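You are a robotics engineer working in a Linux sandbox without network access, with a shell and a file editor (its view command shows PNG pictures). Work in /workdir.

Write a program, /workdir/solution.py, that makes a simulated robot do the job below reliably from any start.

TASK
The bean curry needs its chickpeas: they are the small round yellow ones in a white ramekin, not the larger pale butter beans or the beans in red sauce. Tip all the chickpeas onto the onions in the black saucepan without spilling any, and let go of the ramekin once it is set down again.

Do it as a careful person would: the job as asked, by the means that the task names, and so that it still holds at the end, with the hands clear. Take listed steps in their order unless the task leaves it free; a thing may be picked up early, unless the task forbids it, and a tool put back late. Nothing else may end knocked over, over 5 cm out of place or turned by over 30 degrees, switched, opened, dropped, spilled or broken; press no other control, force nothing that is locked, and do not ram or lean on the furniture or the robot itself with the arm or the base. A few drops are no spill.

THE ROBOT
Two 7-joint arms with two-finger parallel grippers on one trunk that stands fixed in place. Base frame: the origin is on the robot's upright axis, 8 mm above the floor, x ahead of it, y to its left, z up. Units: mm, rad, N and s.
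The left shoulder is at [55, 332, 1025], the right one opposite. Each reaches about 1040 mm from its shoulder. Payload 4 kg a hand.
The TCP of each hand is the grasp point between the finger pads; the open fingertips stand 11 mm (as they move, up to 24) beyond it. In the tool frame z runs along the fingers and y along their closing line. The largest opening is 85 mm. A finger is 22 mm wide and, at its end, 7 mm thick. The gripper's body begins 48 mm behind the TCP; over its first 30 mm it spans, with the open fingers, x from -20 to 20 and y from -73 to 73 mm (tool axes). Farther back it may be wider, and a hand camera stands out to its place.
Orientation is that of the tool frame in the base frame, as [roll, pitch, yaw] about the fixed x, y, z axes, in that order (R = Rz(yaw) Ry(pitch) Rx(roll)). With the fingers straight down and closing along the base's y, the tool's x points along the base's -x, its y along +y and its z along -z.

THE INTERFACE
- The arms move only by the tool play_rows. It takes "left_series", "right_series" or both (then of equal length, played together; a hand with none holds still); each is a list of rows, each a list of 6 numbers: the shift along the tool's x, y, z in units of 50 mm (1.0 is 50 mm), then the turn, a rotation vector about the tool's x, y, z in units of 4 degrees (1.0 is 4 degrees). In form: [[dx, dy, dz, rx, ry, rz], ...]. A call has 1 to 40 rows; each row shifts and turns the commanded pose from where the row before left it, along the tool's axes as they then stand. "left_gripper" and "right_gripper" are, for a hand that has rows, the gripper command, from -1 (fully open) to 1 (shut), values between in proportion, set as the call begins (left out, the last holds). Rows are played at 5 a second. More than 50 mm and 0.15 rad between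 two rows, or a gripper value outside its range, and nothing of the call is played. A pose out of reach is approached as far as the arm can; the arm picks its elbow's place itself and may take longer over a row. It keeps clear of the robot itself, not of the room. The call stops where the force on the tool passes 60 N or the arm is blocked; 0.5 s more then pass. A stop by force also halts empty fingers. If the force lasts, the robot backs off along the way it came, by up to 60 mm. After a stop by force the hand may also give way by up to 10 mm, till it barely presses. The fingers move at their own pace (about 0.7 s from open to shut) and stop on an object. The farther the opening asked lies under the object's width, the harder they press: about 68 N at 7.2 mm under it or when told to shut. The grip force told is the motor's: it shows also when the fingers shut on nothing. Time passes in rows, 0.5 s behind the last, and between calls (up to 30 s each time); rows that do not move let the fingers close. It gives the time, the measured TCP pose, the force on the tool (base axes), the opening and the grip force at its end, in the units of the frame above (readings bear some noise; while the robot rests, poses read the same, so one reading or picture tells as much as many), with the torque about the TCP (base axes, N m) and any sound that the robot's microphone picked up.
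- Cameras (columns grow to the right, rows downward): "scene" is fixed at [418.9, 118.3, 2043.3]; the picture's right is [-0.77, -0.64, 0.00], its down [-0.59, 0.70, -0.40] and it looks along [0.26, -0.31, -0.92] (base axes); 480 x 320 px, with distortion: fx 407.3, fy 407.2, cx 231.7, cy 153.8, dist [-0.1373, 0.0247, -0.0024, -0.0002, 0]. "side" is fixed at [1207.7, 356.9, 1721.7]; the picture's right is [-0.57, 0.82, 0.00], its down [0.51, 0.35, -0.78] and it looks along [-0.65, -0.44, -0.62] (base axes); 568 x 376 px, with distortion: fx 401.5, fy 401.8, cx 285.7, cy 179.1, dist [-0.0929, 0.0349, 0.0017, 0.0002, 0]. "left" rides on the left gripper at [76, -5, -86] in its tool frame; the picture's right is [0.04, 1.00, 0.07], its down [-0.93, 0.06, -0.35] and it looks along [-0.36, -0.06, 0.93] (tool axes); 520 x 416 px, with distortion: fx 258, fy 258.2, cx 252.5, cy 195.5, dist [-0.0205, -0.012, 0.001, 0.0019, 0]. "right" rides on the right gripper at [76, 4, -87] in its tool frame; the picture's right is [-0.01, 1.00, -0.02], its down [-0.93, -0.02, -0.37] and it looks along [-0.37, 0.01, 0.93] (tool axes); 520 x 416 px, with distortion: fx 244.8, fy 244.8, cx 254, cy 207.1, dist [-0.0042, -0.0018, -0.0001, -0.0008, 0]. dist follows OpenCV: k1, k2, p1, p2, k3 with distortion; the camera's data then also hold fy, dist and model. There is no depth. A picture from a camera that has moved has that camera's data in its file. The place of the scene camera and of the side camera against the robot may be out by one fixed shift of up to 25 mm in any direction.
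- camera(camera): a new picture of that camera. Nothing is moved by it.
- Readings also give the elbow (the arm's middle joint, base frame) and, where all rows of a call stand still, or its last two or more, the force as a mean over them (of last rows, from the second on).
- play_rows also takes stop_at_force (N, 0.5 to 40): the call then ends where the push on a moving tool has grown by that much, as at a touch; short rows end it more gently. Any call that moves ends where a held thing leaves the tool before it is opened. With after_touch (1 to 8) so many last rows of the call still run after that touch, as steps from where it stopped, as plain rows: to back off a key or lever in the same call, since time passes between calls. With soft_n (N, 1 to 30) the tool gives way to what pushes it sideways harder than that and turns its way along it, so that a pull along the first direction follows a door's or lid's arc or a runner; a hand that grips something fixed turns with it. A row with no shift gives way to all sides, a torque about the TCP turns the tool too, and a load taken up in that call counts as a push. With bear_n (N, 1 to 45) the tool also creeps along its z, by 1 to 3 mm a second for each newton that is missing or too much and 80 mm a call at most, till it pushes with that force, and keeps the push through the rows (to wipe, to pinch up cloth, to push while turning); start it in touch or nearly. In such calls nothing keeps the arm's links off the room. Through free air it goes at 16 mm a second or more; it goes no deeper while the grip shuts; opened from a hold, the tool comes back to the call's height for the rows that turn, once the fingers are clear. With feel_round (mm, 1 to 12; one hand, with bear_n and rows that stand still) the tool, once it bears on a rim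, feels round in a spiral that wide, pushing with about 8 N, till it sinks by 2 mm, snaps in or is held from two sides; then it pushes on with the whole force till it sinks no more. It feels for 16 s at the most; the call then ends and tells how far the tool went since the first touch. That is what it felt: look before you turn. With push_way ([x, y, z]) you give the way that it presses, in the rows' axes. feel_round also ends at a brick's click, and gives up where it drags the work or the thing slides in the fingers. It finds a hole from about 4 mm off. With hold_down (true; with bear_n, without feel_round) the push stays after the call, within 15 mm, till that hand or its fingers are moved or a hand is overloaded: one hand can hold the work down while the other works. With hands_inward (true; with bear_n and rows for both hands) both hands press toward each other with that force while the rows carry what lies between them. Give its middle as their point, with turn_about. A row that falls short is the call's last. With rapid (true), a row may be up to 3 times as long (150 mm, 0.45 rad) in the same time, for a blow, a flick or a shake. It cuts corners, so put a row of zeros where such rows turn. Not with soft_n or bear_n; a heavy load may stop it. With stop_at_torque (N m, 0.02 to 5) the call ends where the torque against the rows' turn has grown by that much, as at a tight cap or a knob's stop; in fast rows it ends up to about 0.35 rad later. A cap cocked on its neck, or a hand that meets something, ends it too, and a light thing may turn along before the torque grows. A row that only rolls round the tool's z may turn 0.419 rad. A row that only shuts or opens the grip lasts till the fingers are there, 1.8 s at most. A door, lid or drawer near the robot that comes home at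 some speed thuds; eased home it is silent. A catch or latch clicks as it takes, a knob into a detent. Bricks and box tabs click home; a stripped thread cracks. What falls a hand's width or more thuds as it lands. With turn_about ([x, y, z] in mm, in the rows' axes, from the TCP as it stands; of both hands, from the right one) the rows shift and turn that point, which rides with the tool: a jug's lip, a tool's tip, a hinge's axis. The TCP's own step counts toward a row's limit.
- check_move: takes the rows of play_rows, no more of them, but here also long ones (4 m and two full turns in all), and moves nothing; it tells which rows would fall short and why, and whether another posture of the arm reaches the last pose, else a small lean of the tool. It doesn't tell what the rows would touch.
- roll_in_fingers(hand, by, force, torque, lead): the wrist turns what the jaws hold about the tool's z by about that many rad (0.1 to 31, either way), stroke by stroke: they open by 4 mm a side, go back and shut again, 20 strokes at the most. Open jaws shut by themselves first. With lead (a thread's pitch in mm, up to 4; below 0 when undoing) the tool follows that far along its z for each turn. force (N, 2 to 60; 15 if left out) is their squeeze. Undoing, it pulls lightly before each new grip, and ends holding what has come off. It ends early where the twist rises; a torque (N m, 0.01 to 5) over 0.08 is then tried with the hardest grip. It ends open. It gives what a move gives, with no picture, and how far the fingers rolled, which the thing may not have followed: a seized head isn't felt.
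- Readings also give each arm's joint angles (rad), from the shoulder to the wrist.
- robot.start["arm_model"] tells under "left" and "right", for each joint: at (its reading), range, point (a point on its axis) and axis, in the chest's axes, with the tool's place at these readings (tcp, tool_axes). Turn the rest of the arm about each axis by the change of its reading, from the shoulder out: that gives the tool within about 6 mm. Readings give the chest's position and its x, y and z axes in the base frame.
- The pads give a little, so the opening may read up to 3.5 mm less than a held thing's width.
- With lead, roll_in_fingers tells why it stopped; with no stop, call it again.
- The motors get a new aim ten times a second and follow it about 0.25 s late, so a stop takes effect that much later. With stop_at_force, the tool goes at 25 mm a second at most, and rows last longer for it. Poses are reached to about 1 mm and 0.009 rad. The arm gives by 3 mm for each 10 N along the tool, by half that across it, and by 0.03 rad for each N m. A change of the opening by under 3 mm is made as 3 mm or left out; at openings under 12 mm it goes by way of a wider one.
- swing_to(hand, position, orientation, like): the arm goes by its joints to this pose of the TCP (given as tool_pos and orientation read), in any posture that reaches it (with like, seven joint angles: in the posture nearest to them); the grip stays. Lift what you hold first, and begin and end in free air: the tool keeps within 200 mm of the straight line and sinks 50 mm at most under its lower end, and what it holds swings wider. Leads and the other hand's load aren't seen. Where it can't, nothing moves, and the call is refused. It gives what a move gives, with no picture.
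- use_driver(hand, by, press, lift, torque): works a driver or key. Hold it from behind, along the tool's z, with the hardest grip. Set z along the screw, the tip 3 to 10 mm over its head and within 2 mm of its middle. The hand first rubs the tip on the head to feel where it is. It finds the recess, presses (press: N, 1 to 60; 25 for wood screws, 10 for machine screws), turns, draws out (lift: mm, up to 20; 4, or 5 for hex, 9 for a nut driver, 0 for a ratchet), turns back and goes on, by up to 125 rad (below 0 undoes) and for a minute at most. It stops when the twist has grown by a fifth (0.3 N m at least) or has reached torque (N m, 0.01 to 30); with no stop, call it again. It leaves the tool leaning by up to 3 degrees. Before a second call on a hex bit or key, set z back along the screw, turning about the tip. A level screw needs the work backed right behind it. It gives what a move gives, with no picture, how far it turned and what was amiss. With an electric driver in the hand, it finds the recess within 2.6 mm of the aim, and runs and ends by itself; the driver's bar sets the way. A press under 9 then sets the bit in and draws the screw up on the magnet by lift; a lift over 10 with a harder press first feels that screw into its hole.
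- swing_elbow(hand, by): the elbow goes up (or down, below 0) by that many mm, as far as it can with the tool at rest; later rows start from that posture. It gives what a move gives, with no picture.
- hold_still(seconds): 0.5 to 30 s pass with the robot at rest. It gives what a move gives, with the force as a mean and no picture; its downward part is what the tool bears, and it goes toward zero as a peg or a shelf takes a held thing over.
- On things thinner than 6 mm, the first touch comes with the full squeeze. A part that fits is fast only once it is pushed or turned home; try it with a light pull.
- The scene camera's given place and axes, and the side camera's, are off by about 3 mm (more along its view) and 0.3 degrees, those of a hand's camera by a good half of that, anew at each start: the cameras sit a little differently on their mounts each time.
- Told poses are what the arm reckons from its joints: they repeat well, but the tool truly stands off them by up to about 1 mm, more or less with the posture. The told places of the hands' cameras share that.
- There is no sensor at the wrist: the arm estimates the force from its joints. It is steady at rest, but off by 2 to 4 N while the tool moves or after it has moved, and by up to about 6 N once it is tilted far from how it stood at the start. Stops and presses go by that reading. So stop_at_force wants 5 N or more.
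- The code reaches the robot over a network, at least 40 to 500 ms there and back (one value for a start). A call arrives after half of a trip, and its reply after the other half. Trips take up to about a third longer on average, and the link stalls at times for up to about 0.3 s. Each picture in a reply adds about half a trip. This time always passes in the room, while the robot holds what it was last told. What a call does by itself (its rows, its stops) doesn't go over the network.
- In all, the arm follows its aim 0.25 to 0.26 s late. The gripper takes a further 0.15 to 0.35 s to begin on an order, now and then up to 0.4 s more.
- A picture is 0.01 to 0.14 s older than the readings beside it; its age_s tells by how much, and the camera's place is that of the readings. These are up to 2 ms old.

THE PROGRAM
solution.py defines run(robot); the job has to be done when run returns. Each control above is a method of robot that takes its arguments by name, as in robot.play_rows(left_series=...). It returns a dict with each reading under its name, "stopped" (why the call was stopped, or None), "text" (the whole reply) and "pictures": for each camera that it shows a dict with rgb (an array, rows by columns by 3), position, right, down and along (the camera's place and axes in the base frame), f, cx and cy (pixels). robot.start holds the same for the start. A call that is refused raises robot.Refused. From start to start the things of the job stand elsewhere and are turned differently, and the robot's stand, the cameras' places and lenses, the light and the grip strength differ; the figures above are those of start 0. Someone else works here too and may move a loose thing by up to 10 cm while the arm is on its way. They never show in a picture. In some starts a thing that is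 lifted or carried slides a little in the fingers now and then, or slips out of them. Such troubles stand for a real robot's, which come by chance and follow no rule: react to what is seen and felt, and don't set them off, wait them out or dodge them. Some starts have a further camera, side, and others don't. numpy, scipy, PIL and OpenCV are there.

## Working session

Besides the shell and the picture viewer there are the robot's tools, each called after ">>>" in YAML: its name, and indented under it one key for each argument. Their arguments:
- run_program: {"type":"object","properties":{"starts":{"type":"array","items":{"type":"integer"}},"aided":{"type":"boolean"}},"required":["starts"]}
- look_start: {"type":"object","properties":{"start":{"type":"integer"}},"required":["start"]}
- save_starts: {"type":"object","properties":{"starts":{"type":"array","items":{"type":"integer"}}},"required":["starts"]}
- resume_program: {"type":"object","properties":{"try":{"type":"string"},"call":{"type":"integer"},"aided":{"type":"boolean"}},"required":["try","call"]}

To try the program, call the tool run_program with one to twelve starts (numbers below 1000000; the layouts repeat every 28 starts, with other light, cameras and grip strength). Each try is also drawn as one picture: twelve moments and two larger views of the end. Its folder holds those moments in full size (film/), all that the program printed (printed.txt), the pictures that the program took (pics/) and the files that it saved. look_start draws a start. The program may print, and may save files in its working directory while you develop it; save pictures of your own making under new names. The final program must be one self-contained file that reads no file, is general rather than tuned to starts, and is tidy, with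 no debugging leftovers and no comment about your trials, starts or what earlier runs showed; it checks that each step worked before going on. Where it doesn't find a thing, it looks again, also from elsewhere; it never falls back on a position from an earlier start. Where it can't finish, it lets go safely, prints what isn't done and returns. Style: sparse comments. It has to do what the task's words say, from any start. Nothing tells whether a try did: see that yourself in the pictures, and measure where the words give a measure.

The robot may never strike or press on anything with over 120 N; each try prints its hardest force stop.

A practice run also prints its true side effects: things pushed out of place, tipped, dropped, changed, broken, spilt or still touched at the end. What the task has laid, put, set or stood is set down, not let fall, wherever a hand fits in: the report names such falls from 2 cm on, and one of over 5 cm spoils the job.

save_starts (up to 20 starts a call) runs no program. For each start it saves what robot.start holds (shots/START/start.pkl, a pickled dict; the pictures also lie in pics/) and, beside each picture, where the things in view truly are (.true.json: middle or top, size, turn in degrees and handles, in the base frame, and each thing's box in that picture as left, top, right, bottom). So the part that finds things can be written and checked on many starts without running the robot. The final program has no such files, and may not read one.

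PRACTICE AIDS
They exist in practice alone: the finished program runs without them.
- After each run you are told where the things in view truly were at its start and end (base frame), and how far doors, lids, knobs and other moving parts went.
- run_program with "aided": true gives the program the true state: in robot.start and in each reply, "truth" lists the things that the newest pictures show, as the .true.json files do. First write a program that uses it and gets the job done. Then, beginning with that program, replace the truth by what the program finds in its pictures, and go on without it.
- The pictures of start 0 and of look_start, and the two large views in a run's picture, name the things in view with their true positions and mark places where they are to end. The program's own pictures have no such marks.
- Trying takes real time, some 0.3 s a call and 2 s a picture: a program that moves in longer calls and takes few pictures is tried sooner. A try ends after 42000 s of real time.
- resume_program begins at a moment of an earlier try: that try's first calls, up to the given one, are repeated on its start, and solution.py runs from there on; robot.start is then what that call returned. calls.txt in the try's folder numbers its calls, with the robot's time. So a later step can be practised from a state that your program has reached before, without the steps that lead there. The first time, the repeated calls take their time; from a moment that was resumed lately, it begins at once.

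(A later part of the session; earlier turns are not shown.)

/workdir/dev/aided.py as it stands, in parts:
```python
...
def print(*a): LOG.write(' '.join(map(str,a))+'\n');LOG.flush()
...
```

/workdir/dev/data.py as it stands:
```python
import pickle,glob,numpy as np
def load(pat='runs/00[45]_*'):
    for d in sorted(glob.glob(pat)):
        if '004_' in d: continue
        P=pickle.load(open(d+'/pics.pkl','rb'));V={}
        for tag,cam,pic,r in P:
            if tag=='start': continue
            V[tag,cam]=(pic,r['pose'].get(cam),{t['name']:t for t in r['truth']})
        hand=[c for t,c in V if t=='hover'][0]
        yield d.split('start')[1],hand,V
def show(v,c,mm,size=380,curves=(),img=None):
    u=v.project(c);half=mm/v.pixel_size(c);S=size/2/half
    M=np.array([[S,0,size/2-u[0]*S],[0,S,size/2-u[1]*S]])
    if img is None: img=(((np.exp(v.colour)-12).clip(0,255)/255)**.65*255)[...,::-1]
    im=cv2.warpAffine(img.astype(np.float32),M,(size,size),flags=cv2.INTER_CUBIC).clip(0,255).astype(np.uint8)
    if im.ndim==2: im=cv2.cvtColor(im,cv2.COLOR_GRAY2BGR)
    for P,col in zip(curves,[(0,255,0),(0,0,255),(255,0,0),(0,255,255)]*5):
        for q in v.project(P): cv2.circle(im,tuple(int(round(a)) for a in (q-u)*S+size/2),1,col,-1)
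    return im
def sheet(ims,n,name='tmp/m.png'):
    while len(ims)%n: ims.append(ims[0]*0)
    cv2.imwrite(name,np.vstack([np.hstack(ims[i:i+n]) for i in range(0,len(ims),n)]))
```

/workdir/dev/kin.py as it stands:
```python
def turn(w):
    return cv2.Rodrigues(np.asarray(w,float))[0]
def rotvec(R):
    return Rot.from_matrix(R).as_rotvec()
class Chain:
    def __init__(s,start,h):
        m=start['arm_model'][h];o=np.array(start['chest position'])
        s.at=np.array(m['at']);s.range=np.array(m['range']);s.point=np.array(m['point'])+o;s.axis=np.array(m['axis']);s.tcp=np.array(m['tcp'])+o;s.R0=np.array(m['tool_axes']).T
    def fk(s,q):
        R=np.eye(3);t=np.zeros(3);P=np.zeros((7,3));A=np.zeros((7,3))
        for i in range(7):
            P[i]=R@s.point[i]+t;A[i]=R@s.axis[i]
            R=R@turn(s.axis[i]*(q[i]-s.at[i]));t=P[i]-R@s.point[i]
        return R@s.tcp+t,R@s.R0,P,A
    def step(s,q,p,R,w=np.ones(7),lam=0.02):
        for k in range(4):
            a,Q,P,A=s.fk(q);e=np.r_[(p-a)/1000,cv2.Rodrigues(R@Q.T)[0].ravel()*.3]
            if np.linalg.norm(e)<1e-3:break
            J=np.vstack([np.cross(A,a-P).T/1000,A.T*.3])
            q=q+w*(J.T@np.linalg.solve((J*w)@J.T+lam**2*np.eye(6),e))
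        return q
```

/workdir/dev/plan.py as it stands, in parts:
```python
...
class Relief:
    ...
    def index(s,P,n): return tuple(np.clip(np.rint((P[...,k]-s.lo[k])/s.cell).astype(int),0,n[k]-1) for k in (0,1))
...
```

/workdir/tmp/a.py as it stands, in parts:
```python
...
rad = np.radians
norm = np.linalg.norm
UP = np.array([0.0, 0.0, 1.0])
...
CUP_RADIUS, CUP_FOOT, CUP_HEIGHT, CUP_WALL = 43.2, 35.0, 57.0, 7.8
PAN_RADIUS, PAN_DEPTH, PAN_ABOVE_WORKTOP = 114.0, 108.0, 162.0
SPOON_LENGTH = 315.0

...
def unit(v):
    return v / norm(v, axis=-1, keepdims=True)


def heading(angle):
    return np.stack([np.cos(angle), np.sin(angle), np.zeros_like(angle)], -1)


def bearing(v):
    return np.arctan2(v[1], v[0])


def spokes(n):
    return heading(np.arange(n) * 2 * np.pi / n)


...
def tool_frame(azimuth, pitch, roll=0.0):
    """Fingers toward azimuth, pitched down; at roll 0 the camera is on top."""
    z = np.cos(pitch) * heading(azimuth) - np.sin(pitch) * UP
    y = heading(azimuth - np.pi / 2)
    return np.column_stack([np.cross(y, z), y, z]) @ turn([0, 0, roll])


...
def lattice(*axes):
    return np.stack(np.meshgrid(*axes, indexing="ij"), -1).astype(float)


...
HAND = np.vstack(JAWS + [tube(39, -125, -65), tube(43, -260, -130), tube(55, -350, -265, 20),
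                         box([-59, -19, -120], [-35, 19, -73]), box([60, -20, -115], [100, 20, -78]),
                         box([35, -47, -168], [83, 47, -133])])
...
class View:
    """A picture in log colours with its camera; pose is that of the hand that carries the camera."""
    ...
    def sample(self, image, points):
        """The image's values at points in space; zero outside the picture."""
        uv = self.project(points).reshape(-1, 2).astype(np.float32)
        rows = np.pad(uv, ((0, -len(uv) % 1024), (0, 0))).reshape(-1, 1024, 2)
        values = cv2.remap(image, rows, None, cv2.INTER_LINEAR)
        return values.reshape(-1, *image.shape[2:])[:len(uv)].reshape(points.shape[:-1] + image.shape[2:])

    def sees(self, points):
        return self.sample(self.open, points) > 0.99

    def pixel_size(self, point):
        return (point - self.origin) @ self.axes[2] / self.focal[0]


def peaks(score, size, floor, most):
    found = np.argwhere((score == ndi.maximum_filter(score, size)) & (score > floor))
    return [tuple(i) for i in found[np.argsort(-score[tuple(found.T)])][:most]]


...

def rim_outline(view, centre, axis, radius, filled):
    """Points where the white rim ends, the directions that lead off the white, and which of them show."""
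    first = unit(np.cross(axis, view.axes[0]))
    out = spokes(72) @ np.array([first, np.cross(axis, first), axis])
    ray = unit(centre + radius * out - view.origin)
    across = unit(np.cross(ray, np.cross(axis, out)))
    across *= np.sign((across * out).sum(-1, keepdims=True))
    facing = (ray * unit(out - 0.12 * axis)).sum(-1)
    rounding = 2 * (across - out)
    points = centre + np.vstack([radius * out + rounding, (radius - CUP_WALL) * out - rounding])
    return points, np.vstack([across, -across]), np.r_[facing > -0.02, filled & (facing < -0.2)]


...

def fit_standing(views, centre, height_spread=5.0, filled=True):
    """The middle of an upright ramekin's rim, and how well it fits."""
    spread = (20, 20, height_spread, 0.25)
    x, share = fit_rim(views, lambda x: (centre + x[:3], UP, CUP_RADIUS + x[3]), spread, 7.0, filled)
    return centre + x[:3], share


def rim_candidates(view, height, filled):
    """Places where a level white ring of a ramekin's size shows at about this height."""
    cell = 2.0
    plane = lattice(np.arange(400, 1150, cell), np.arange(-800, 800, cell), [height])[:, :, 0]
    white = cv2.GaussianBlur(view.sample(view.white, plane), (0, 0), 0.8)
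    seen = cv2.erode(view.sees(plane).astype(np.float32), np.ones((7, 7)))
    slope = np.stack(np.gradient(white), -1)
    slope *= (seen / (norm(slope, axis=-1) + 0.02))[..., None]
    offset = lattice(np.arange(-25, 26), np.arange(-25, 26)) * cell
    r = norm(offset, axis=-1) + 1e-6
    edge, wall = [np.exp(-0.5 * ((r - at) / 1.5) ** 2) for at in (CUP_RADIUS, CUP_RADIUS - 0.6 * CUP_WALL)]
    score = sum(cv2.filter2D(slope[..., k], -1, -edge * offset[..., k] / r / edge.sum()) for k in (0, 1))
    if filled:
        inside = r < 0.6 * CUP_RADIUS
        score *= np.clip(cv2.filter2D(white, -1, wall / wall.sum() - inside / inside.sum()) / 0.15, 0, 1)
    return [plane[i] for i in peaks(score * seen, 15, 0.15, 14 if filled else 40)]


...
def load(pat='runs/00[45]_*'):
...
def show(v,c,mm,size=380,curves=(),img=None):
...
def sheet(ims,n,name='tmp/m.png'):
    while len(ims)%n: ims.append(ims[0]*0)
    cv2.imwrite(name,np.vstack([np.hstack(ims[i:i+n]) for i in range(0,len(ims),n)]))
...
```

View /workdir/tmp/m.png

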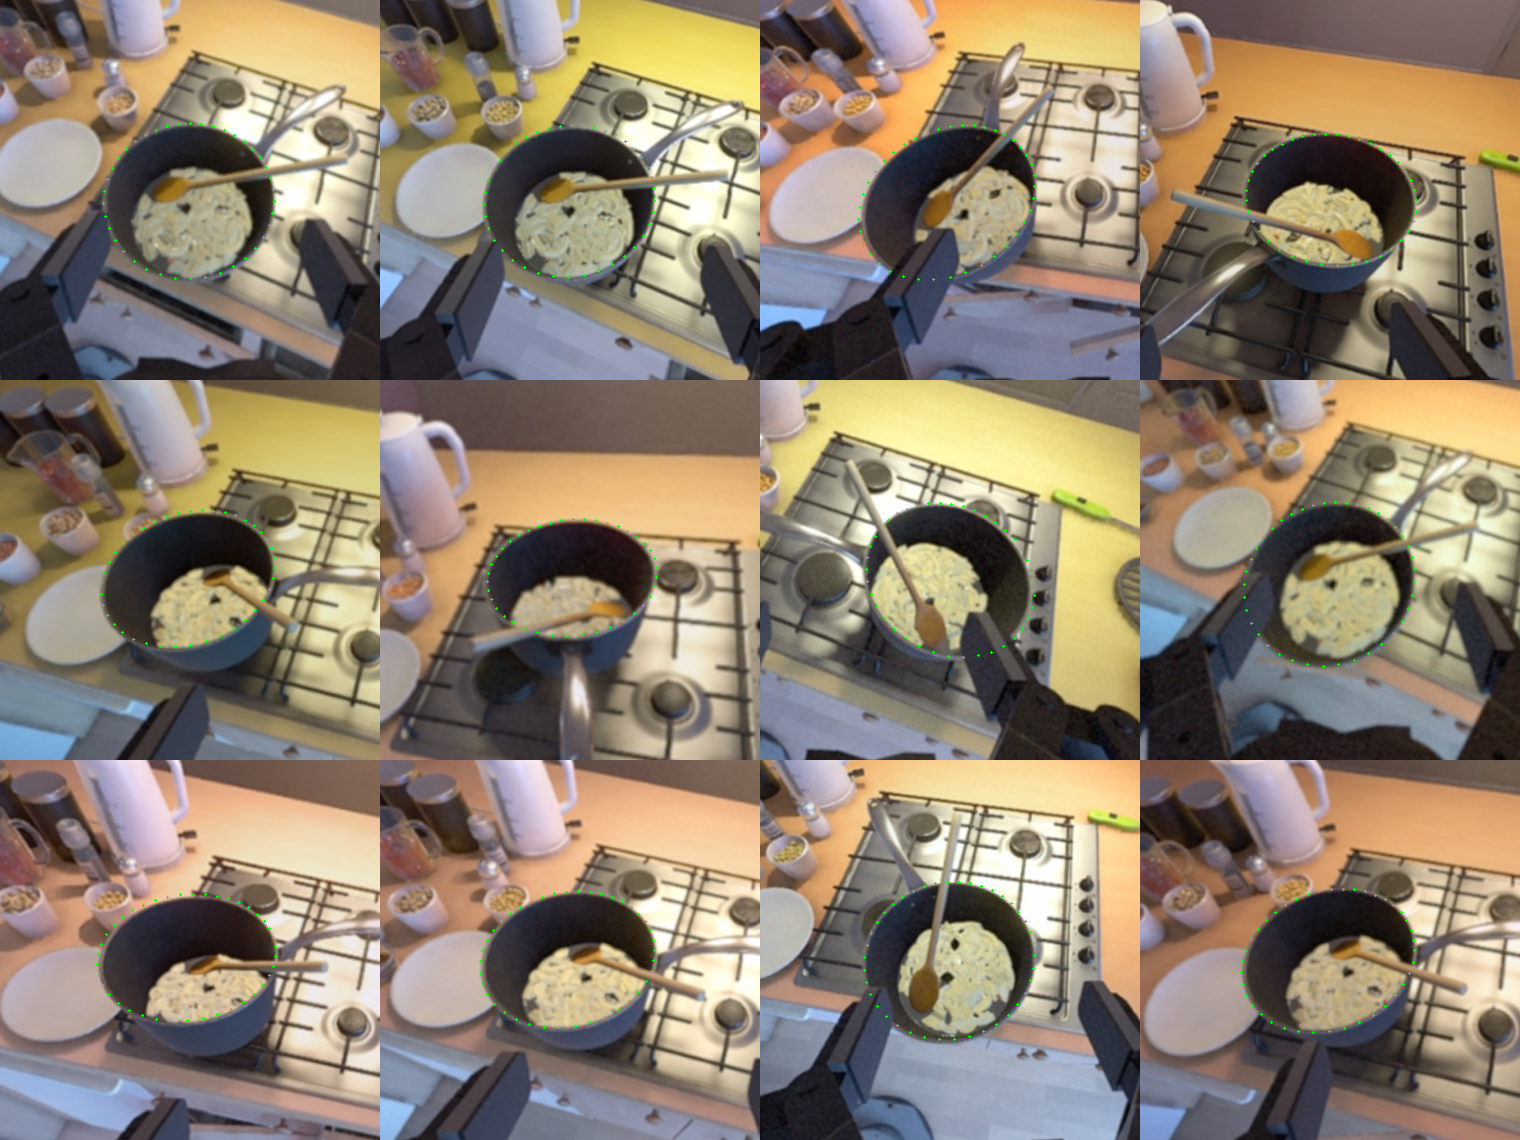

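```bash
cd /workdir && ls shots/0 shots/0/pics; cat > dev/t_clear.py <<'E'
import json,glob
np.set_printoptions(precision=0,suppress=True,linewidth=220)
def truth(s):
    T={}
    for f in glob.glob(f'shots/{s}/pics/*.true.json'):
        j=json.load(open(f));j=j if isinstance(j,list) else j.get('things',j)
        for t in j: T[t['name']]=t
    return T
if __name__=='__main__':
  T=truth(0)
  for n,t in T.items():
    if norm(np.subtract(t['centre'],T['chickpea ramekin']['centre']))<400: print(n,t['centre'],t['size'])
  for s in (1,29,2,30):
    T=truth(s);print(s,[(n[:6],t['centre']) for n,t in sorted(T.items()) if any(k in n for k in('ramekin','salt','pepper','plate','saucepan'))])
  AZ=np.arange(-40,41,10);print(AZ)
  for s in range(36):
    T=truth(s);c=np.array(T['chickpea ramekin']['centre']);out=[]
    for az in rad(AZ):
        G=tool_frame(az,rad(35));P=np.vstack([(HAND-[0,0,b])@G.T+c+[0,0,6]-5*heading(az) for b in(0,20,40,60)]);best=(99,'')
        for n,t in T.items():
            if not any(k in n for k in('ramekin','salt','pepper','jug','kettle','black saucepan')) or 'chickpea' in n: continue
            m=np.array(t['centre']);r=min(t['size'][:2])/2;top=t['foot_top_z'][1]
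            if 'saucepan' in n: m=m-91.5*heading(rad(t['yaw']));r=116;top=t['foot_top_z'][0]+119
            d=np.hypot(np.maximum(norm((P-m)[:,:2],axis=1)-r,0),np.maximum(P[:,2]-top,0)).min()
            best=min(best,(d,n[:2]))
        out.append(f'{best[0]:3.0f}{best[1]:2}')
    print(f'{s:2}',' '.join(out))
E
cat src/a_*.py dev/t_clear.py > tmp/a.py && python tmp/a.py
```

```text
shots/0:
pics
start.pkl

shots/0/pics:
000_left.json
000_left.png
000_left.true.json
000_right.json
000_right.png
000_right.true.json
000_scene.json
000_scene.png
000_scene.true.json
000_side.json
000_side.png
000_side.true.json
chickpea ramekin [835.0, 29.0, 921.0] [83.0, 81.0, 59.0]
black saucepan [720.0, -269.0, 1008.0] [416.0, 233.0, 147.0]
small glass bowl [616.0, 191.0, 910.0] [74.0, 72.0, 37.0]
wooden spoon [731.0, -291.0, 1024.0] [315.0, 51.0, 14.0]
baked bean ramekin [713.0, 253.0, 921.0] [83.0, 81.0, 59.0]
large burner cap [721.0, -193.0, 917.0] [98.0, 98.0, 8.0]
large burner crown [721.0, -193.0, 907.0] [102.0, 102.0, 14.0]
1 [('baked ', [731.0, 215.0, 929.0]), ('black ', [674.0, -333.0, 1016.0]), ('chickp', [798.0, -49.0, 929.0])]
29 [('baked ', [731.0, 215.0, 929.0]), ('black ', [674.0, -333.0, 1016.0]), ('chickp', [798.0, -49.0, 929.0])]
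2 [('baked ', [734.0, 245.0, 928.0]), ('black ', [674.0, -295.0, 1015.0]), ('chickp', [819.0, 18.0, 928.0])]
30 [('baked ', [734.0, 245.0, 928.0]), ('black ', [674.0, -295.0, 1015.0]), ('chickp', [819.0, 18.0, 928.0])]
[-40 -30 -20 -10   0  10  20  30  40]
 0  59ba  77ba  83ba  98ba  99    99    99    99    81bl
 1  93ba  99    94bl  72bl  53bl  28bl   2bl   0bl   0bl
 2  65ba  70ba  83ba  99ba  99    99    99    99    74bl
 3  76ba  83ba  94ba  99    99    99    96bl  76bl  52bl
 4  77ba  93ba  99    99    99    99    99    99    67bl
 5  99ba  99    99    99    92bl  53bl  20bl   2bl   0bl
 6  48ba  54ba  72ba  85ba  94ba  77bl  54bl  19bl   0bl
 7  22bu  20bu  25bu  36bu  36bl  17bl   4bl   0bl   0bl
 8   0bu   0bu   0bu   0bu   0bu   3bu   7bu  12bu  20bu
 9  69bl  60bl  43bl  21bl   4bl   0bl   0bl   0bl   0bl
10  87ba  94ba  85bl  64bl  45bl  25bl   0bl   0bl   0bl
11   0bu   0bu   0bu   0bu   3bu   7bu  13bu  21bu  25bu
12  87bl  79bl  63bl  41bl  23bl   4bl   0bl   0bl   0bl
13  99    99    99    99bl  87bl  67bl  46bl  29bl   1bl
14  64ba  86bl  69bl  47bl  30bl   4bl   0bl   0bl   0bl
15  63ba  68ba  80ba  95ba  99    99    99    89bl  54bl
16   0bu  15bu  23bu  25bu  33bu  45bu  56bu  65bu  57bl
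17  20ba  40ba  43ba  51ba  64ba  78ba  45bl  11bl   0bl
18  96ba  99    99    99    99    99    97bl  69bl  33bl
19  76ba  97ba  99    99    99    99bl  61bl  25bl   1bl
20  13bu  20bu  32bu  42bu  52bu  55bu  61bu  41bl  13bl
21  37ba  51ba  56ba  68ba  82ba  95ba  99    87bl  51bl
22  58bl  52bl  45bl  32bl  12bl   0bl   0bl   0bl   0bl
23  46ba  65ba  76ba  86ba  80bl  69bl  50bl  29bl  14bl
24  37ba  57ba  61ba  54bl  36bl  14bl   0bl   0bl   0bl
25  46ba  60ba  67ba  64bl  51bl  30bl  10bl   0bl   0bl
26  63bl  59bl  52bl  42bl  26bl   4bl   0bl   0bl   0bl
27  74ba  86ba  96ba  99    99    99    99    80bl  60bl
28  59ba  77ba  83ba  98ba  99    99    99    99    81bl
29  93ba  99    94bl  72bl  53bl  28bl   2bl   0bl   0bl
30  65ba  70ba  83ba  99ba  99    99    99    99    74bl
31  76ba  83ba  94ba  99    99    99    96bl  76bl  52bl
32  77ba  93ba  99    99    99    99    99    99    67bl
33  99ba  99    99    99    92bl  53bl  20bl   2bl   0bl
34  48ba  54ba  72ba  85ba  94ba  77bl  54bl  19bl   0bl
35  22bu  20bu  25bu  36bu  36bl  17bl   4bl   0bl   0bl
```

```bash
cd /workdir && python - <<'E'
s=open('src/c_cup.py').read()
a=s.index('def rim_outline');b=s.index('def rim_candidates')
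s=s[:a]+'''def rim_outline(view, centre, radius, filled):
    """Points where the white rim ends, the directions that lead off the white, and which of them show."""
    out = spokes(72)
    ray, across = ring_normals(view, centre, radius, out)
    facing = (ray * unit(out - 0.12 * UP)).sum(-1)
    rounding = 2 * (across - out)
    points = centre + np.vstack([radius * out + rounding, (radius - CUP_WALL) * out - rounding])
    return points, np.vstack([across, -across]), np.r_[facing > -0.02, filled & (facing < -0.2)]


def fit_ramekin(views, centre, height_spread=5.0, filled=True):
    """The middle of an upright ramekin's rim, and how well it fits."""
    def outline(view, x):
        return rim_outline(view, centre + x[:3], CUP_RADIUS + x[3], filled)

    x, share = fit_edges([(v, v.white) for v in views], outline, (20, 20, height_spread, 0.25), 7.0, 0.08)
    return centre + x[:3], share


'''+s[b:]
s=s.replace('fit_standing','fit_ramekin')
open('src/c_cup.py','w').write(s)
s=open('src/b_view.py').read().rstrip('\n')+'''


def ring_normals(view, centre, radius, out):
    """The rays to a level ring, and the outward directions across it as the camera sees it."""
    ray = unit(centre + radius * out - view.origin)
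    across = unit(np.cross(ray, np.cross(UP, out)))
    return ray, across * np.sign((across * out).sum(-1, keepdims=True))


def fit_edges(pictures, outline, spread, reach, contrast):
    """Fits outline(view, x) to where the images fall off; gives x and the share of the outline that agrees."""
    spread = np.array(spread, float)
    x = np.zeros(len(spread))
    share = 0.0
    for width in reach * np.array([1, 1, 0.6, 0.4, 0.29, 0.21]):
        slopes, gaps, weights, agree, expected = [], [], [], 0, 0
        for view, image in pictures:
            points, ways, use = outline(view, x)
            expected += use.sum()
            use &= view.sees(points)
            if use.sum() < 8:
                continue
            pixel = view.pixel_size(points.mean(0))
            span = max(width, 1.5 * pixel)
            offsets = np.linspace(-span, span, 41)
            line = points[use, None] + ways[use, None] * offsets[:, None]
            half = ways[use, None] * max(pixel, 0.6)
            drop = (view.sample(image, line - half) - view.sample(image, line + half)) / contrast
            best = (drop * np.exp(-0.3 * (offsets / span) ** 2)).argmax(1)
            strength = drop[np.arange(len(best)), best] * (best > 0) * (best < 40)
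            slopes.append(np.transpose([((outline(view, x + d)[0] - points) * ways).sum(-1)[use] / d.sum()
                                        for d in np.diag(spread * 1e-3)]))
            gaps.append(offsets[best])
            weights.append(np.clip(strength, 0, 1) / max(0.5, pixel))
            agree += ((strength > 0.3) & (np.abs(offsets[best]) < max(reach / 7, 0.8 * pixel))).sum()
        if not slopes:
            return x, 0.0
        slopes, gaps, weights = np.vstack(slopes), np.concatenate(gaps), np.concatenate(weights)
        step = np.zeros_like(x)
        for scale in np.geomspace(width, max(0.6, 0.2 * width), 6):
            w = weights / (1 + ((gaps - slopes @ step) / scale) ** 2)
            step = np.linalg.lstsq(np.vstack([slopes * w[:, None], np.diag(1 / spread)]),
                                   np.r_[gaps * w, -x / spread], rcond=None)[0]
        x = x + step
        share = agree / expected
    return x, share


'''
open('src/b_view.py','w').write(s)
E
cat > src/d_pan.py <<'E'


# ---------------------------------------------------------------- saucepan and spoon

def shows_in_pan(view, offsets, centres):
    """Whether points inside a pan, given from the middle of its rim, show through its mouth."""
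    ray = centres + offsets - view.origin
    return norm(offsets - ray * offsets[..., 2:] / ray[..., 2:], axis=-1) < PAN_RADIUS - 6


def pan_likeness(view, centres):
    """How much brighter the onions and the background are than the wall, were the pan's rim there."""
    def mean_of(image, offsets, use):
        use = use & view.sees(centres + offsets)
        return (view.sample(image, centres + offsets) * use).sum(-1) / np.maximum(use.sum(-1), 1), use.sum(-1) > 4

    centres = centres[..., None, :]
    out = spokes(24)
    wall = np.vstack([(PAN_RADIUS - 6) * out - depth * UP for depth in (14, 42, 70)])
    floor = np.vstack([r * spokes(n) for r, n in ((25, 6), (50, 12), (72, 18))]) - PAN_DEPTH * UP
    far = ((centres + PAN_RADIUS * out - view.origin) * out).sum(-1) > 0
    dark, wall_shows = mean_of(view.grey, wall, shows_in_pan(view, wall, centres))
    square, _ = mean_of(view.grey ** 2, wall, shows_in_pan(view, wall, centres))
    onions, floor_shows = mean_of(view.grey, floor, shows_in_pan(view, floor, centres))
    behind, rim_shows = mean_of(view.grey, (PAN_RADIUS + 14) * out, far)
    likeness = np.minimum(onions, behind + 0.3) - dark - np.sqrt(np.abs(square - dark ** 2))
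    return likeness * (wall_shows & floor_shows & rim_shows)


def fit_pan(views, centre, radius, height_spread=15.0, radius_spread=3.0):
    """The middle and the radius of the pan's rim, from its far edge, and how well they fit."""
    def outline(view, x):
        out = spokes(120)
        ray, across = ring_normals(view, centre + x[:3], radius + x[3], out)
        return centre + x[:3] + (radius + x[3]) * out, across, (ray * out).sum(-1) > 0

    x, share = fit_edges([(v, -v.grey) for v in views], outline, (30, 30, height_spread, radius_spread), 16.0, 0.25)
    return centre + x[:3], radius + x[3], share


def find_pan(views, height):
    """The middle and the radius of the rim of a black pan with a pale filling, or None."""
    plane = lattice(np.arange(400, 1100, 10), np.arange(-800, 800, 10), [height])[:, :, 0]
    likeness = np.array([pan_likeness(v, plane) for v in views])
    for i, j in peaks(likeness.sum(0), 9, 0.8, 3):
        clear = [v for v, score in zip(views, likeness[:, i, j]) if score > 0.25]
        if len(clear) >= 2:
            centre, radius, share = fit_pan(clear, plane[i, j], PAN_RADIUS)
            if share > 0.45 and abs(centre[2] - height) < 30:
                return centre, radius
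    return None


def stick_contrast(view, points, along, width):
    """The colour on a stick through these points, and how much it stands out from both of its sides."""
    side = width * unit(np.cross(along, points - view.origin))
    middle, left, right = view.sample(view.colour, np.stack([points, points - side, points + side]))
    alike = ((middle - left) * (middle - right)).sum(-1)
    brighter = np.minimum((middle - left).mean(-1), (middle - right).mean(-1))
    return np.sign(alike) * np.sqrt(np.abs(alike)), brighter


def find_spoon(views, centre, radius):
    """The two ends of a spoon that leans from the pan's floor over its rim, or None."""
    def ends(angles):
        bowl = centre + (radius - 20) * heading(angles[:, 0] + np.pi + angles[:, 1]) - (PAN_DEPTH - 3) * UP
        rest = centre + (radius - 4) * heading(angles[:, 0]) + 6 * UP
        return bowl, bowl + SPOON_LENGTH * unit(rest - bowl)

    def likeness(angles):
        bowl, end = ends(angles)
        points = bowl[:, None] + (end - bowl)[:, None] * np.linspace(0.25, 0.96, 28)[:, None]
        total = count = 0
        for view in views:
            use = view.sees(points) & ((points[..., 2] > centre[2]) | shows_in_pan(view, points - centre, centre))
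            contrast, _ = stick_contrast(view, points, (end - bowl)[:, None], 11)
            colour = view.sample(view.colour, points)
            uneven = norm(np.gradient(colour, axis=1), axis=-1)
            total = total + ((contrast.clip(-0.3, 0.6) - uneven.clip(0, 0.6)) * use).sum(-1)
            count = count + use.sum(-1)
        return total / (count + 10)

    angles = rad(lattice(np.arange(0, 360, 1.5), np.arange(-75, 76, 3))).reshape(-1, 2)
    score = likeness(angles)
    return np.ravel(ends(angles[[score.argmax()]])).reshape(2, 3), score, angles
E
cat > dev/t_pan.py <<'E'
import time
np.set_printoptions(precision=1,suppress=True,linewidth=200)
ims=[]
for s,h,V in load():
    T=V['s1','right'][2];p=T['black saucepan'];c=np.array(p['centre'])-91.5*heading(rad(p['yaw']));c[2]=p['foot_top_z'][0]+119
    sp=T['wooden spoon'];m=np.array(sp['centre']);u=unit(np.array(sp['handles'][0])-m)
    vs=[View(*V[k][:2]) for k in V if k[0] in('s0','s1','s2','watch')];t0=time.time()
    cc,r=find_pan(vs,1062);t1=time.time()
    e,sc,an=find_spoon(vs,cc,r);t2=time.time()
    far=np.abs((an[:,0]-an[sc.argmax(),0]+np.pi)%(2*np.pi)-np.pi)>.15
    print(s,cc-c,r.round(1),fit_pan(vs,cc,r)[2].round(2),np.array([pan_likeness(v,cc) for v in vs]),'spoon',e[0]-(m-157*u),e[1]-(m+157*u),sc.max().round(2),sc[far].max().round(2),np.degrees(an[sc.argmax()]),p['yaw'],round(t1-t0,1),round(t2-t1,1))
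    ims.append(show(vs[1],c,260,380,[cc+r*spokes(40),np.linspace(*e,12)]))
sheet(ims,4)
E
cat src/[a-d]_*.py dev/data.py dev/t_pan.py > tmp/a.py && python tmp/a.py
```

```text
1 [ 0.2 -0.5 -5.3] 114.2 0.65 [0.  1.2 1.1 1. ] spoon [-6.7  9.9  2.7] [ 6.2  6.1 -5.6] 0.29 0.06 [303. -45.] -37.0 1.4 0.6
10 [-0.6  1.1 -4.6] 112.2 0.9 [0.8 1.2 1.  1.1] spoon [1.6 8.5 3.4] [-1.7  4.2 -1.4] 0.28 0.04 [294. -48.] -45.0 1.4 0.6
11 [ 2.7 -0.8 -6.6] 113.6 0.78 [1.  1.3 1.4 1.1] spoon [-0.8  6.1  2.4] [-0.  -0.6 -3.9] 0.29 0.0 [339. -48.] 1.0 1.4 0.6
2 [ 4.3  2.  -5.9] 114.7 0.87 [-0.   1.5  1.4 -0. ] spoon [ 4.8 -8.9  2.4] [ 0.5 -3.7 -5.8] 0.34 0.21 [127.5 -48. ] 147.0 1.5 0.6
22 [ 0.2 -0.6 -4.6] 113.6 0.85 [1.1 1.6 1.  1.2] spoon [10.6 -3.8  2.8] [ 4.5 -1.6  2.1] 0.26 -0.01 [261. -57.] -81.0 1.4 0.6
3 [-1.9  2.3 -3.4] 113.1 0.97 [ 0.   1.5  1.5 -0. ] spoon [-4.4 -9.4  5.4] [-2.5 -2.6  4.6] 0.34 0.2 [175.5 -57. ] -167.0 1.4 0.6Traceback (most recent call last):
  File "/workdir/tmp/a.py", line 403, in <module>
    cc,r=find_pan(vs,1062);t1=time.time()
    ^^^^
TypeError: cannot unpack non-iterable NoneType object
```

```bash
cd /workdir && grep -v "^CUP" runs/005_start1/log.txt | cut -c1-150 | sed -n '4,40p'; grep -h "CUP" runs/005_start3/log.txt runs/004_start1/log.txt | grep -v '\[\]$' | cut -c1-500 | head; grep -rh "fall short" runs/*/printed.txt runs/*/log.txt | cut -c1-600 | head -4
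```

```text
right 20.7 [0.18, -0.34, 0.319, 1.784, -0.344, 0.813, 0.555] None
t 23.6 err [-0.5  1.4 -0.1] [0.006 0.    0.001] q [0.058, 0.122, -0.634, 1.459, 0.503, 0.841, -0.592] F [1.5, 0.1, -0.8] 85.3 None []
left {'cost': np.float64(20.68412898615294), 'az': np.float64(-0.6312800846793964), 'daz': np.float64(0.20943951023931956), 'pitch': np.float64(0.3490
       1092.54591029, 1117.97066675, 1121.7592775 , 1121.32688259,
       1119.28406184, 1120.76683388, 1135.65357375]), 'h': np.float64(12.828687554542284), 'ecc': np.float64(14.40856155880061), 'sp': np.float64(49.3
t 26.4 err [0.1 0.2 0.7] [ 0.002  0.002 -0.006] q [0.789, -0.609, 1.314, 1.616, -0.476, 1.25, 1.293] F [-0.8, -1.1, 0.1] 85.3 None []
t 28.2 err [-0.8  1.3 -0.9] [ 0.002 -0.004  0.001] q [0.52, 0.581, -0.445, 1.07, 1.075, 0.984, -1.136] F [1.5, -2.1, -0.4] 85.3 None []
t 30.7 err [ 0.7  1.3 -1.5] [ 0.001 -0.002  0.002] q [0.59, 0.689, -0.264, 1.429, 1.407, 0.709, -1.684] F [2.9, 0.2, 0.1] 85.3 None []
t 32.8 err [-0.5  1.2 -1.8] [ 0.003 -0.002  0.002] q [0.583, 0.801, -0.218, 1.365, 1.475, 0.648, -1.742] F [1.6, -0.6, -0.7] 85.3 None []
t 35.4 err [-0.4  1.4 -1.9] [ 0.001 -0.002  0.002] q [0.548, 0.939, -0.208, 1.197, 1.459, 0.604, -1.67] F [0.6, -2.0, -0.1] 85.3 None []
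t 37.9 err [-0.6  1.  -0.9] [-0.001 -0.002  0.001] q [0.548, 0.937, -0.208, 1.201, 1.461, 0.602, -1.674] F [1.0, -2.5, -0.2] 78.0 None []
t 39.5 err [-0.4  1.6 -0.8] [ 0.001 -0.002 -0.   ] q [0.534, 0.908, -0.237, 1.178, 1.403, 0.627, -1.588] F [2.2, 0.3, -3.1] 78.8 None []
t 43.4 err [-0.5  1.2  0.1] [-0.001  0.     0.001] q [0.503, 0.799, -0.469, 0.672, 1.031, 1.031, -0.887] F [1.7, -0.4, -2.9] 78.8 None []
PLAN 28.16580581064767 -0.20943951023931956 -1 [ 0.64  0.68 -0.41  1.33 -0.21 -0.03 -2.23]
t 49.3 err [-0.8  0.1 -2.7] [ 0.002 -0.001 -0.002] q [0.464, 0.756, -0.902, 1.114, 1.023, 0.426, -0.504] F [1.3, -1.9, -2.3] 76.9 None []
t 52.0 err [ 0.   0.4 -1.6] [ 0.005 -0.004  0.003] q [0.867, 0.667, 0.003, 1.384, 0.963, -0.209, -1.148] F [-0.9, -1.9, -0.9] 76.9 None []
t 54.2 err [ 0.1  0.7 -2. ] [ 0.001 -0.004  0.006] q [0.812, 0.672, -0.093, 1.382, 0.883, -0.178, -1.272] F [0.7, -2.9, -3.8] 76.9 None []
t 56.2 err [ 0.2  1.2 -1.7] [ 0.005 -0.002  0.005] q [0.784, 0.672, -0.145, 1.382, 0.782, -0.154, -1.37] F [1.0, -1.1, -1.8] 76.9 None []
t 58.2 err [ 0.1  0.7 -1.7] [ 0.002 -0.002  0.003] q [0.737, 0.675, -0.225, 1.372, 0.703, -0.124, -1.468] F [2.9, -0.7, -3.6] 76.9 None []
t 60.5 err [-0.2  0.4 -1.9] [0.003 0.005 0.002] q [0.719, 0.67, -0.264, 1.361, 0.599, -0.096, -1.566] F [2.0, -0.5, -2.6] 76.9 None []
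t 62.6 err [-0.1  1.  -2. ] [0.004 0.004 0.004] q [0.693, 0.67, -0.309, 1.353, 0.497, -0.072, -1.656] F [-0.5, 0.6, -1.8] 76.9 None []
t 64.6 err [-0.5  0.7 -2.1] [0.01  0.003 0.005] q [0.677, 0.674, -0.34, 1.346, 0.384, -0.051, -1.749] F [1.9, -0.4, -2.4] 76.9 None []
t 66.6 err [-0.6  0.6 -2.5] [ 0.005  0.002 -0.001] q [0.665, 0.677, -0.358, 1.349, 0.262, -0.059, -1.848] F [2.1, -0.5, -2.3] 75.2 None []
t 68.6 err [ 0.2  0.8 -1.2] [0.008 0.001 0.001] q [0.651, 0.682, -0.382, 1.344, 0.138, -0.051, -1.951] F [0.7, -1.4, -0.7] 75.2 None []
t 71.0 err [-0.5  0.7 -0.9] [0.002 0.001 0.005] q [0.646, 0.672, -0.394, 1.332, -0.01, -0.031, -2.073] F [1.4, -1.5, -1.4] 75.2 None []
t 73.8 err [-0.6  0.6 -1.1] [-0.001  0.002  0.007] q [0.641, 0.674, -0.405, 1.332, -0.201, -0.035, -2.231] F [0.6, -1.9, -1.9] 75.2 None []
t 75.1 err [-0.5  0.3 -1.5] [-0.001  0.004 -0.002] q [0.66, 0.66, -0.377, 1.314, -0.051, -0.007, -2.054] F [0.6, 1.2, -1.6] 75.2 None []
t 77.1 err [-0.7  0.5 -1. ] [0.005 0.001 0.007] q [0.654, 0.66, -0.384, 1.311, 0.302, 0.0, -1.648] F [2.8, -0.7, -2.9] 75.2 None []
t 78.9 err [ 0.   0.7 -1.9] [ 0.007 -0.005  0.004] q [0.653, 0.661, -0.386, 1.307, 0.604, 0.005, -1.304] F [3.9, 0.6, -1.3] 75.2 None []
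t 80.7 err [-0.1  0.6 -1.9] [ 0.    -0.002  0.   ] q [0.66, 0.66, -0.372, 1.314, 0.922, -0.01, -0.941] F [2.6, -0.5, -0.9] 74.3 None []
t 82.2 err [-0.8  0.3 -0.7] [ 0.005 -0.001  0.004] q [0.476, 0.742, -0.869, 1.11, 0.969, 0.415, -0.466] F [-0.1, -2.3, -1.2] 74.3 None []
t 85.2 err [-1.2  1.3 -0.5] [0.004 0.003 0.005] q [0.525, 0.787, -0.393, 0.684, 0.974, 1.009, -0.88] F [3.4, -1.3, -2.5] 72.4 None []
t 88.0 err [-0.7  1.7 -0.3] [0.002 0.    0.006] q [0.607, 0.911, -0.084, 1.196, 1.33, 0.548, -1.606] F [1.4, -2.7, -1.1] 72.4 None []
t 90.5 err [-1.2  2.4  0.4] [0.002 0.    0.006] q [0.611, 0.932, -0.075, 1.211, 1.384, 0.534, -1.674] F [1.1, -0.8, -0.3] 72.4 None []
t 92.7 err [-1.3  2.4  0.9] [0.002 0.    0.006] q [0.611, 0.93, -0.077, 1.211, 1.382, 0.534, -1.67] F [0.6, -0.8, 2.4] 85.3 None []
t 94.7 err [-1.   2.4  0.6] [0.002 0.    0.006] q [0.681, 0.759, -0.063, 1.412, 1.4, 0.576, -1.752] F [2.7, -3.9, -1.8] 85.3 None []
t 96.8 err [-1.   1.2 -0.1] [ 0.002 -0.004  0.005] q [0.56, 0.618, -0.333, 0.983, 0.981, 0.955, -1.045] F [1.4, -1.5, -2.7] 85.3 None []
CUP down [885.0, 69.0, 932.0] in hand [16.4 -0.3  6. ] 0 61.0 72.9 51.3 ['stops so far: 1', 'stopped in row 10 (right hand): the arm was blocked; the commanded pose is now the measured one']
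CUP touch [883.0, 69.0, 943.0] in hand [17.4 -0.3  6.4] 3 61.0 72.9 65.7 ['stops so far: 1']
CUP open [879.0, 70.0, 932.0] in hand [ 5.8 -0.9 10.4] 0 61.0 85.1 0.0 ['stops so far: 1']
CUP out [879.0, 70.0, 932.0] in hand [ 6.2 -1.8 87.8] 0 61.0 85.1 0.1 ['stops so far: 1']
CUP end [879.0, 70.0, 932.0] in hand [-171.4   -0.9  214.5] 0 61.0 85.1 0.0 ['stops so far: 1']
left hand would fall short: row 10, 11, 12, 13, 14 (row 10: joint 6, 7 at its end (1 is at the shoulder); short by 1.0 mm and 0.052 rad; another posture of the arm reaches the last pose)grep: runs/004_start1/log.txt: No such file or directory
```

```bash
cd /workdir && cat dev/base.py dev/kin.py > tmp/a.py && cat >> tmp/a.py <<'E'
import glob,re
np.set_printoptions(precision=0,suppress=True,linewidth=200)
for d in sorted(glob.glob('runs/005_*')):
    s=int(d.split('start')[1]);st=pickle.load(open(f'shots/{s}/start.pkl','rb'));L=open(d+'/log.txt').read().split('\n')
    h=[l.split()[0] for l in L if "{'cost'" in l][0];C=Chain(st,h);o=[]
    for tag in('CUP in','CUP top','CUP pour90'):
        i=[k for k,l in enumerate(L) if l.startswith(tag)][0];q=np.array(eval(re.search(r'q (\[.*?\])',L[i-1]).group(1)))
        p,R,P,A=C.fk(q);o+= [P[3],P[5],'|']
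    print(s,h,*o)
print(C.range.tolist(),R.T@(P[5]-p),P[1])
E
python tmp/a.py
```

```text
1 left [ 352.  158. 1274.] [ 540.  -35. 1112.] | [ 325.  191. 1320.] [ 539.  -34. 1369.] | [ 269.  173. 1354.] [ 408.  -80. 1230.] |
10 left [ 358.  169. 1274.] [ 553.  -10. 1104.] | [ 329.  208. 1325.] [ 551.  -11. 1362.] | [ 276.  188. 1357.] [ 420.  -57. 1221.] |Traceback (most recent call last):
  File "/workdir/tmp/a.py", line 59, in <module>
    i=[k for k,l in enumerate(L) if l.startswith(tag)][0];q=np.array(eval(re.search(r'q (\[.*?\])',L[i-1]).group(1)))
                                                                          ^^^^^^^^^^^^^^^^^^^^^^^^^^^^^^^^^^^^^^
AttributeError: 'NoneType' object has no attribute 'group'
```

```bash
cd /workdir && sed -i "s/L\[i-1\]).group/[l for l in L[:i] if l.startswith('t ')][-1]).group/" tmp/a.py && python tmp/a.py; grep -h MOVED runs/00[45]*/log.txt | cut -c1-120 | head -20
```

```text
1 left [ 352.  158. 1274.] [ 540.  -35. 1112.] | [ 325.  191. 1320.] [ 539.  -34. 1369.] | [ 269.  173. 1354.] [ 408.  -80. 1230.] |
10 left [ 358.  169. 1274.] [ 553.  -10. 1104.] | [ 329.  208. 1325.] [ 551.  -11. 1362.] | [ 276.  188. 1357.] [ 420.  -57. 1221.] |
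11 left [ 284.   95. 1293.] [ 497.  231. 1106.] | [ 194.  150. 1381.] [ 497.  230. 1363.] | [ 296.  156. 1327.] [ 586.  107. 1214.] |
2 right [ 348. -149. 1273.] [ 559.   17. 1110.] | [ 327. -189. 1318.] [ 558.   18. 1370.] | [ 286. -215. 1361.] [ 495. -381. 1194.] |
22 left [ 348.  245. 1320.] [ 547.  128. 1107.] | [ 285.  303. 1379.] [ 545.  126. 1362.] | [ 219.  191. 1389.] [ 415.   15. 1218.] |
3 right [ 380. -124. 1204.] [ 612.   69. 1115.] | [ 378. -107. 1187.] [ 610.   71. 1302.] | [ 345. -333. 1335.] [ 613. -354. 1172.] |
4 right [ 338. -180. 1303.] [ 526.  -23. 1106.] | [ 298. -240. 1360.] [ 526.  -23. 1363.] | [ 167. -453. 1413.] [ 402. -388. 1215.] |
5 left [ 374.  183. 1264.] [ 593.   19. 1110.] | [ 355.  213. 1301.] [ 595.   21. 1369.] | [ 244.  198. 1380.] [ 371.  -48. 1231.] |
6 left [ 349.  189. 1296.] [ 603.  217. 1112.] | [ 321.  356. 1354.] [ 603.  217. 1369.] | [ 295.  266. 1368.] [ 485.   59. 1227.] |
7 left [ 347.  204. 1305.] [ 560.   79. 1111.] | [ 312.  271. 1356.] [ 560.   78. 1368.] | [ 356.  311. 1323.] [ 497.   46. 1231.] |
8 left [ 327.  283. 1347.] [ 513.  168. 1120.] | [ 245.  332. 1403.] [ 514.  173. 1368.] | [ 169.   45. 1315.] [ 451.  -49. 1214.] |
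9 left [ 369.  186. 1271.] [ 589.   29. 1110.] | [ 347.  224. 1313.] [ 589.   30. 1369.] | [ 352.  328. 1328.] [ 481.   59. 1227.] |
[[-3.05433, 3.05433], [-2.19911, 2.19911], [-3.05433, 3.05433], [0.03491, 2.53073], [-3.05433, 3.05433], [-2.04204, 2.04204], [-3.05433, 3.05433]] [   0.   -0. -310.] [  60.  335. 1025.]
MOVED in butter bean ramekin [728.0, 330.0, 922.0] [730.0, 332.0, 922.0]
MOVED pour20 wooden spoon [767.0, -253.0, 1035.0] [777.0, -253.0, 1029.0]
MOVED pour30 black saucepan [745.0, -268.0, 1018.0] [744.0, -272.0, 1018.0]
MOVED pour30 wooden spoon [777.0, -253.0, 1029.0] [775.0, -257.0, 1030.0]
MOVED pour40 black saucepan [744.0, -272.0, 1018.0] [744.0, -276.0, 1019.0]
MOVED pour40 wooden spoon [775.0, -257.0, 1030.0] [772.0, -265.0, 1031.0]
MOVED pour50 black saucepan [744.0, -276.0, 1019.0] [744.0, -281.0, 1019.0]
MOVED pour50 wooden spoon [772.0, -265.0, 1031.0] [771.0, -272.0, 1031.0]
MOVED pour60 black saucepan [744.0, -281.0, 1019.0] [744.0, -285.0, 1019.0]
MOVED pour60 wooden spoon [771.0, -272.0, 1031.0] [770.0, -283.0, 1033.0]
MOVED pour70 black saucepan [744.0, -285.0, 1019.0] [744.0, -288.0, 1019.0]
MOVED pour70 wooden spoon [770.0, -283.0, 1033.0] [769.0, -295.0, 1035.0]
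MOVED pour80 black saucepan [744.0, -288.0, 1019.0] [741.0, -294.0, 1018.0]
MOVED pour80 wooden spoon [769.0, -295.0, 1035.0] [770.0, -301.0, 1042.0]
MOVED pour90 black saucepan [741.0, -294.0, 1018.0] [750.0, -302.0, 1018.0]
MOVED pour90 wooden spoon [770.0, -301.0, 1042.0] [780.0, -330.0, 1048.0]
MOVED pour100 black saucepan [750.0, -302.0, 1018.0] [752.0, -307.0, 1017.0]
MOVED pour100 wooden spoon [780.0, -330.0, 1048.0] [788.0, -330.0, 1040.0]
MOVED pour110 black saucepan [752.0, -307.0, 1017.0] [753.0, -315.0, 1017.0]
MOVED pour110 wooden spoon [788.0, -332.0, 1041.0] [788.0, -329.0, 1038.0]
```

```bash
cd /workdir && python - <<'E'
s=open('src/d_pan.py').read()
a=s.index('def stick_contrast')
s=s[:a]+'''def stick_likeness(views, points, width, centre):
    """How much each row of points, in or above the pan, looks like an even stick that differs from both its sides."""
    total = count = 0
    for view in views:
        use = view.sees(points) & ((points[..., 2] > centre[2]) | shows_in_pan(view, points - centre, centre))
        side = width * unit(np.cross(points[:, -1:] - points[:, :1], points - view.origin))
        middle, left, right = view.sample(view.colour, np.stack([points, points - side, points + side]))
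        alike = ((middle - left) * (middle - right)).sum(-1)
        contrast = np.sign(alike) * np.sqrt(np.abs(alike))
        uneven = norm(np.gradient(middle, axis=1), axis=-1)
        total = total + ((contrast.clip(-0.3, 0.6) - uneven.clip(0, 0.6)) * use).sum(-1)
        count = count + use.sum(-1)
    return total / (count + 10)


def find_spoon(views, centre, radius):
    """The two ends of a spoon that leans from the pan's floor over its rim, or None."""
    toward, skew = rad(lattice(np.arange(0, 360, 1.5), np.arange(-75, 76, 3))).reshape(-1, 2).T
    bowl = centre + (radius - 20) * heading(toward + np.pi + skew) - (PAN_DEPTH - 3) * UP
    along = SPOON_LENGTH * unit(centre + (radius - 4) * heading(toward) + 6 * UP - bowl)
    score = stick_likeness(views, bowl[:, None] + along[:, None] * np.linspace(0.25, 0.96, 28)[:, None], 11, centre)
    best = score.argmax()
    return (bowl[best], bowl[best] + along[best]) if score[best] > 0.1 else None


def find_handle(views, centre, radius):
    """The direction of the pan's handle."""
    ways = spokes(180)
    out = np.linspace(50, HANDLE_LENGTH - 25, 22)
    points = centre + ways[:, None] * (radius + out[:, None]) + np.interp(out, [40, 110], [2, 22])[:, None] * UP
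    return ways[stick_likeness(views, points, 22, centre).argmax()],stick_likeness(views, points, 22, centre)
'''
open('src/d_pan.py','w').write(s)
s=open('src/a_geometry.py').read()
s=s.replace("SPOON_LENGTH = 315.0","SPOON_LENGTH, HANDLE_LENGTH, HANDLE_RISE = 315.0, 190.0, 32.0").replace("114.0, 108.0, 162.0","114.0, 106.0, 157.0")
open('src/a_geometry.py','w').write(s)
s=open('dev/t_pan.py').read()
s=s[:s.index("    cc,r=find_pan")]+'''    f=find_pan(vs,1057);t1=time.time()
    if f is None: print(s,'none');continue
    cc,r=f
    e=find_spoon(vs,cc,r);t2=time.time()
    w,sc=find_handle(vs,cc,r);far=spokes(180)@w<np.cos(.2)
    print(s,cc-c,r.round(1),fit_pan(vs,cc,r)[2].round(2),'spoon',e[0]-(m-157*u),e[1]-(m+157*u),'handle',round(np.degrees(bearing(w))),p['yaw'],sc.max().round(2),sc[far].max().round(2))
    ims.append(show(vs[1],c,260,380,[cc+r*spokes(40),np.linspace(*e,12)]))
sheet(ims,4)
'''
open('dev/t_pan.py','w').write(s)
E
cat src/[a-d]_*.py dev/data.py dev/t_pan.py > tmp/a.py && python tmp/a.py
```

```text
1 [ 0.2 -0.5 -5.2] 114.2 0.64 spoon [-6.7 10.   4.7] [ 6.5  4.9 -5.7] handle -36 -37.0 0.16 0.12
10 [-0.6  1.1 -4.6] 112.1 0.9 spoon [1.6 8.5 5.4] [-1.7  3.  -1.4] handle -44 -45.0 0.25 0.1
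11 [ 2.8 -0.8 -6.6] 113.6 0.78 spoon [-0.7  6.2  4.4] [ 0.9 -1.4 -4.1] handle -114 1.0 0.15 0.13
2 [ 4.4  2.  -6. ] 114.7 0.87 spoon [ 9.7 -9.7  4.3] [-1.4 -4.3 -7.4] handle 148 147.0 0.15 0.15
22 [ 0.1 -0.6 -4.5] 113.6 0.85 spoon [ 2.1 11.1  4.9] [ 8.8 -0.7 -3.8] handle -78 -81.0 0.23 0.13
3 [-1.9  2.4 -3.6] 113.3 0.98 spoon [ -6.4 -10.7   7.2] [-2.1  2.9  4. ] handle -164 -167.0 0.11 0.05
4 none
5 [-0.6  0.9 -6.6] 114.2 0.54 spoon [-5.3 11.5  4. ] [-1.   4.1 -7.8] handle -30 -31.0 0.18 0.17
6 [ 2.   2.1 -8.5] 112.4 0.97 spoon [15.6 -1.1  2.4] [-1.5  0.7 -0. ] handle -60 -61.0 0.24 0.08
7 [ 4.8  2.5 -8.7] 113.9 0.98 spoon [ 27.8 -27.6   3.7] [-10.5  -1.1   8.9] handle -74 -74.0 0.22 0.09
8 [-0.6 -0.1 -4.7] 114.4 0.63 spoon [-11.3   0.3   5.4] [-4.2  9.1 -4.2] handle 130 41.0 0.23 0.17
9 [ 5.8 -0.7 -4.2] 113.8 0.79 spoon [15.6  2.8  8.4] [ 5.9 -0.5 -2.2] handle -76 -77.0 0.09 0.08
```

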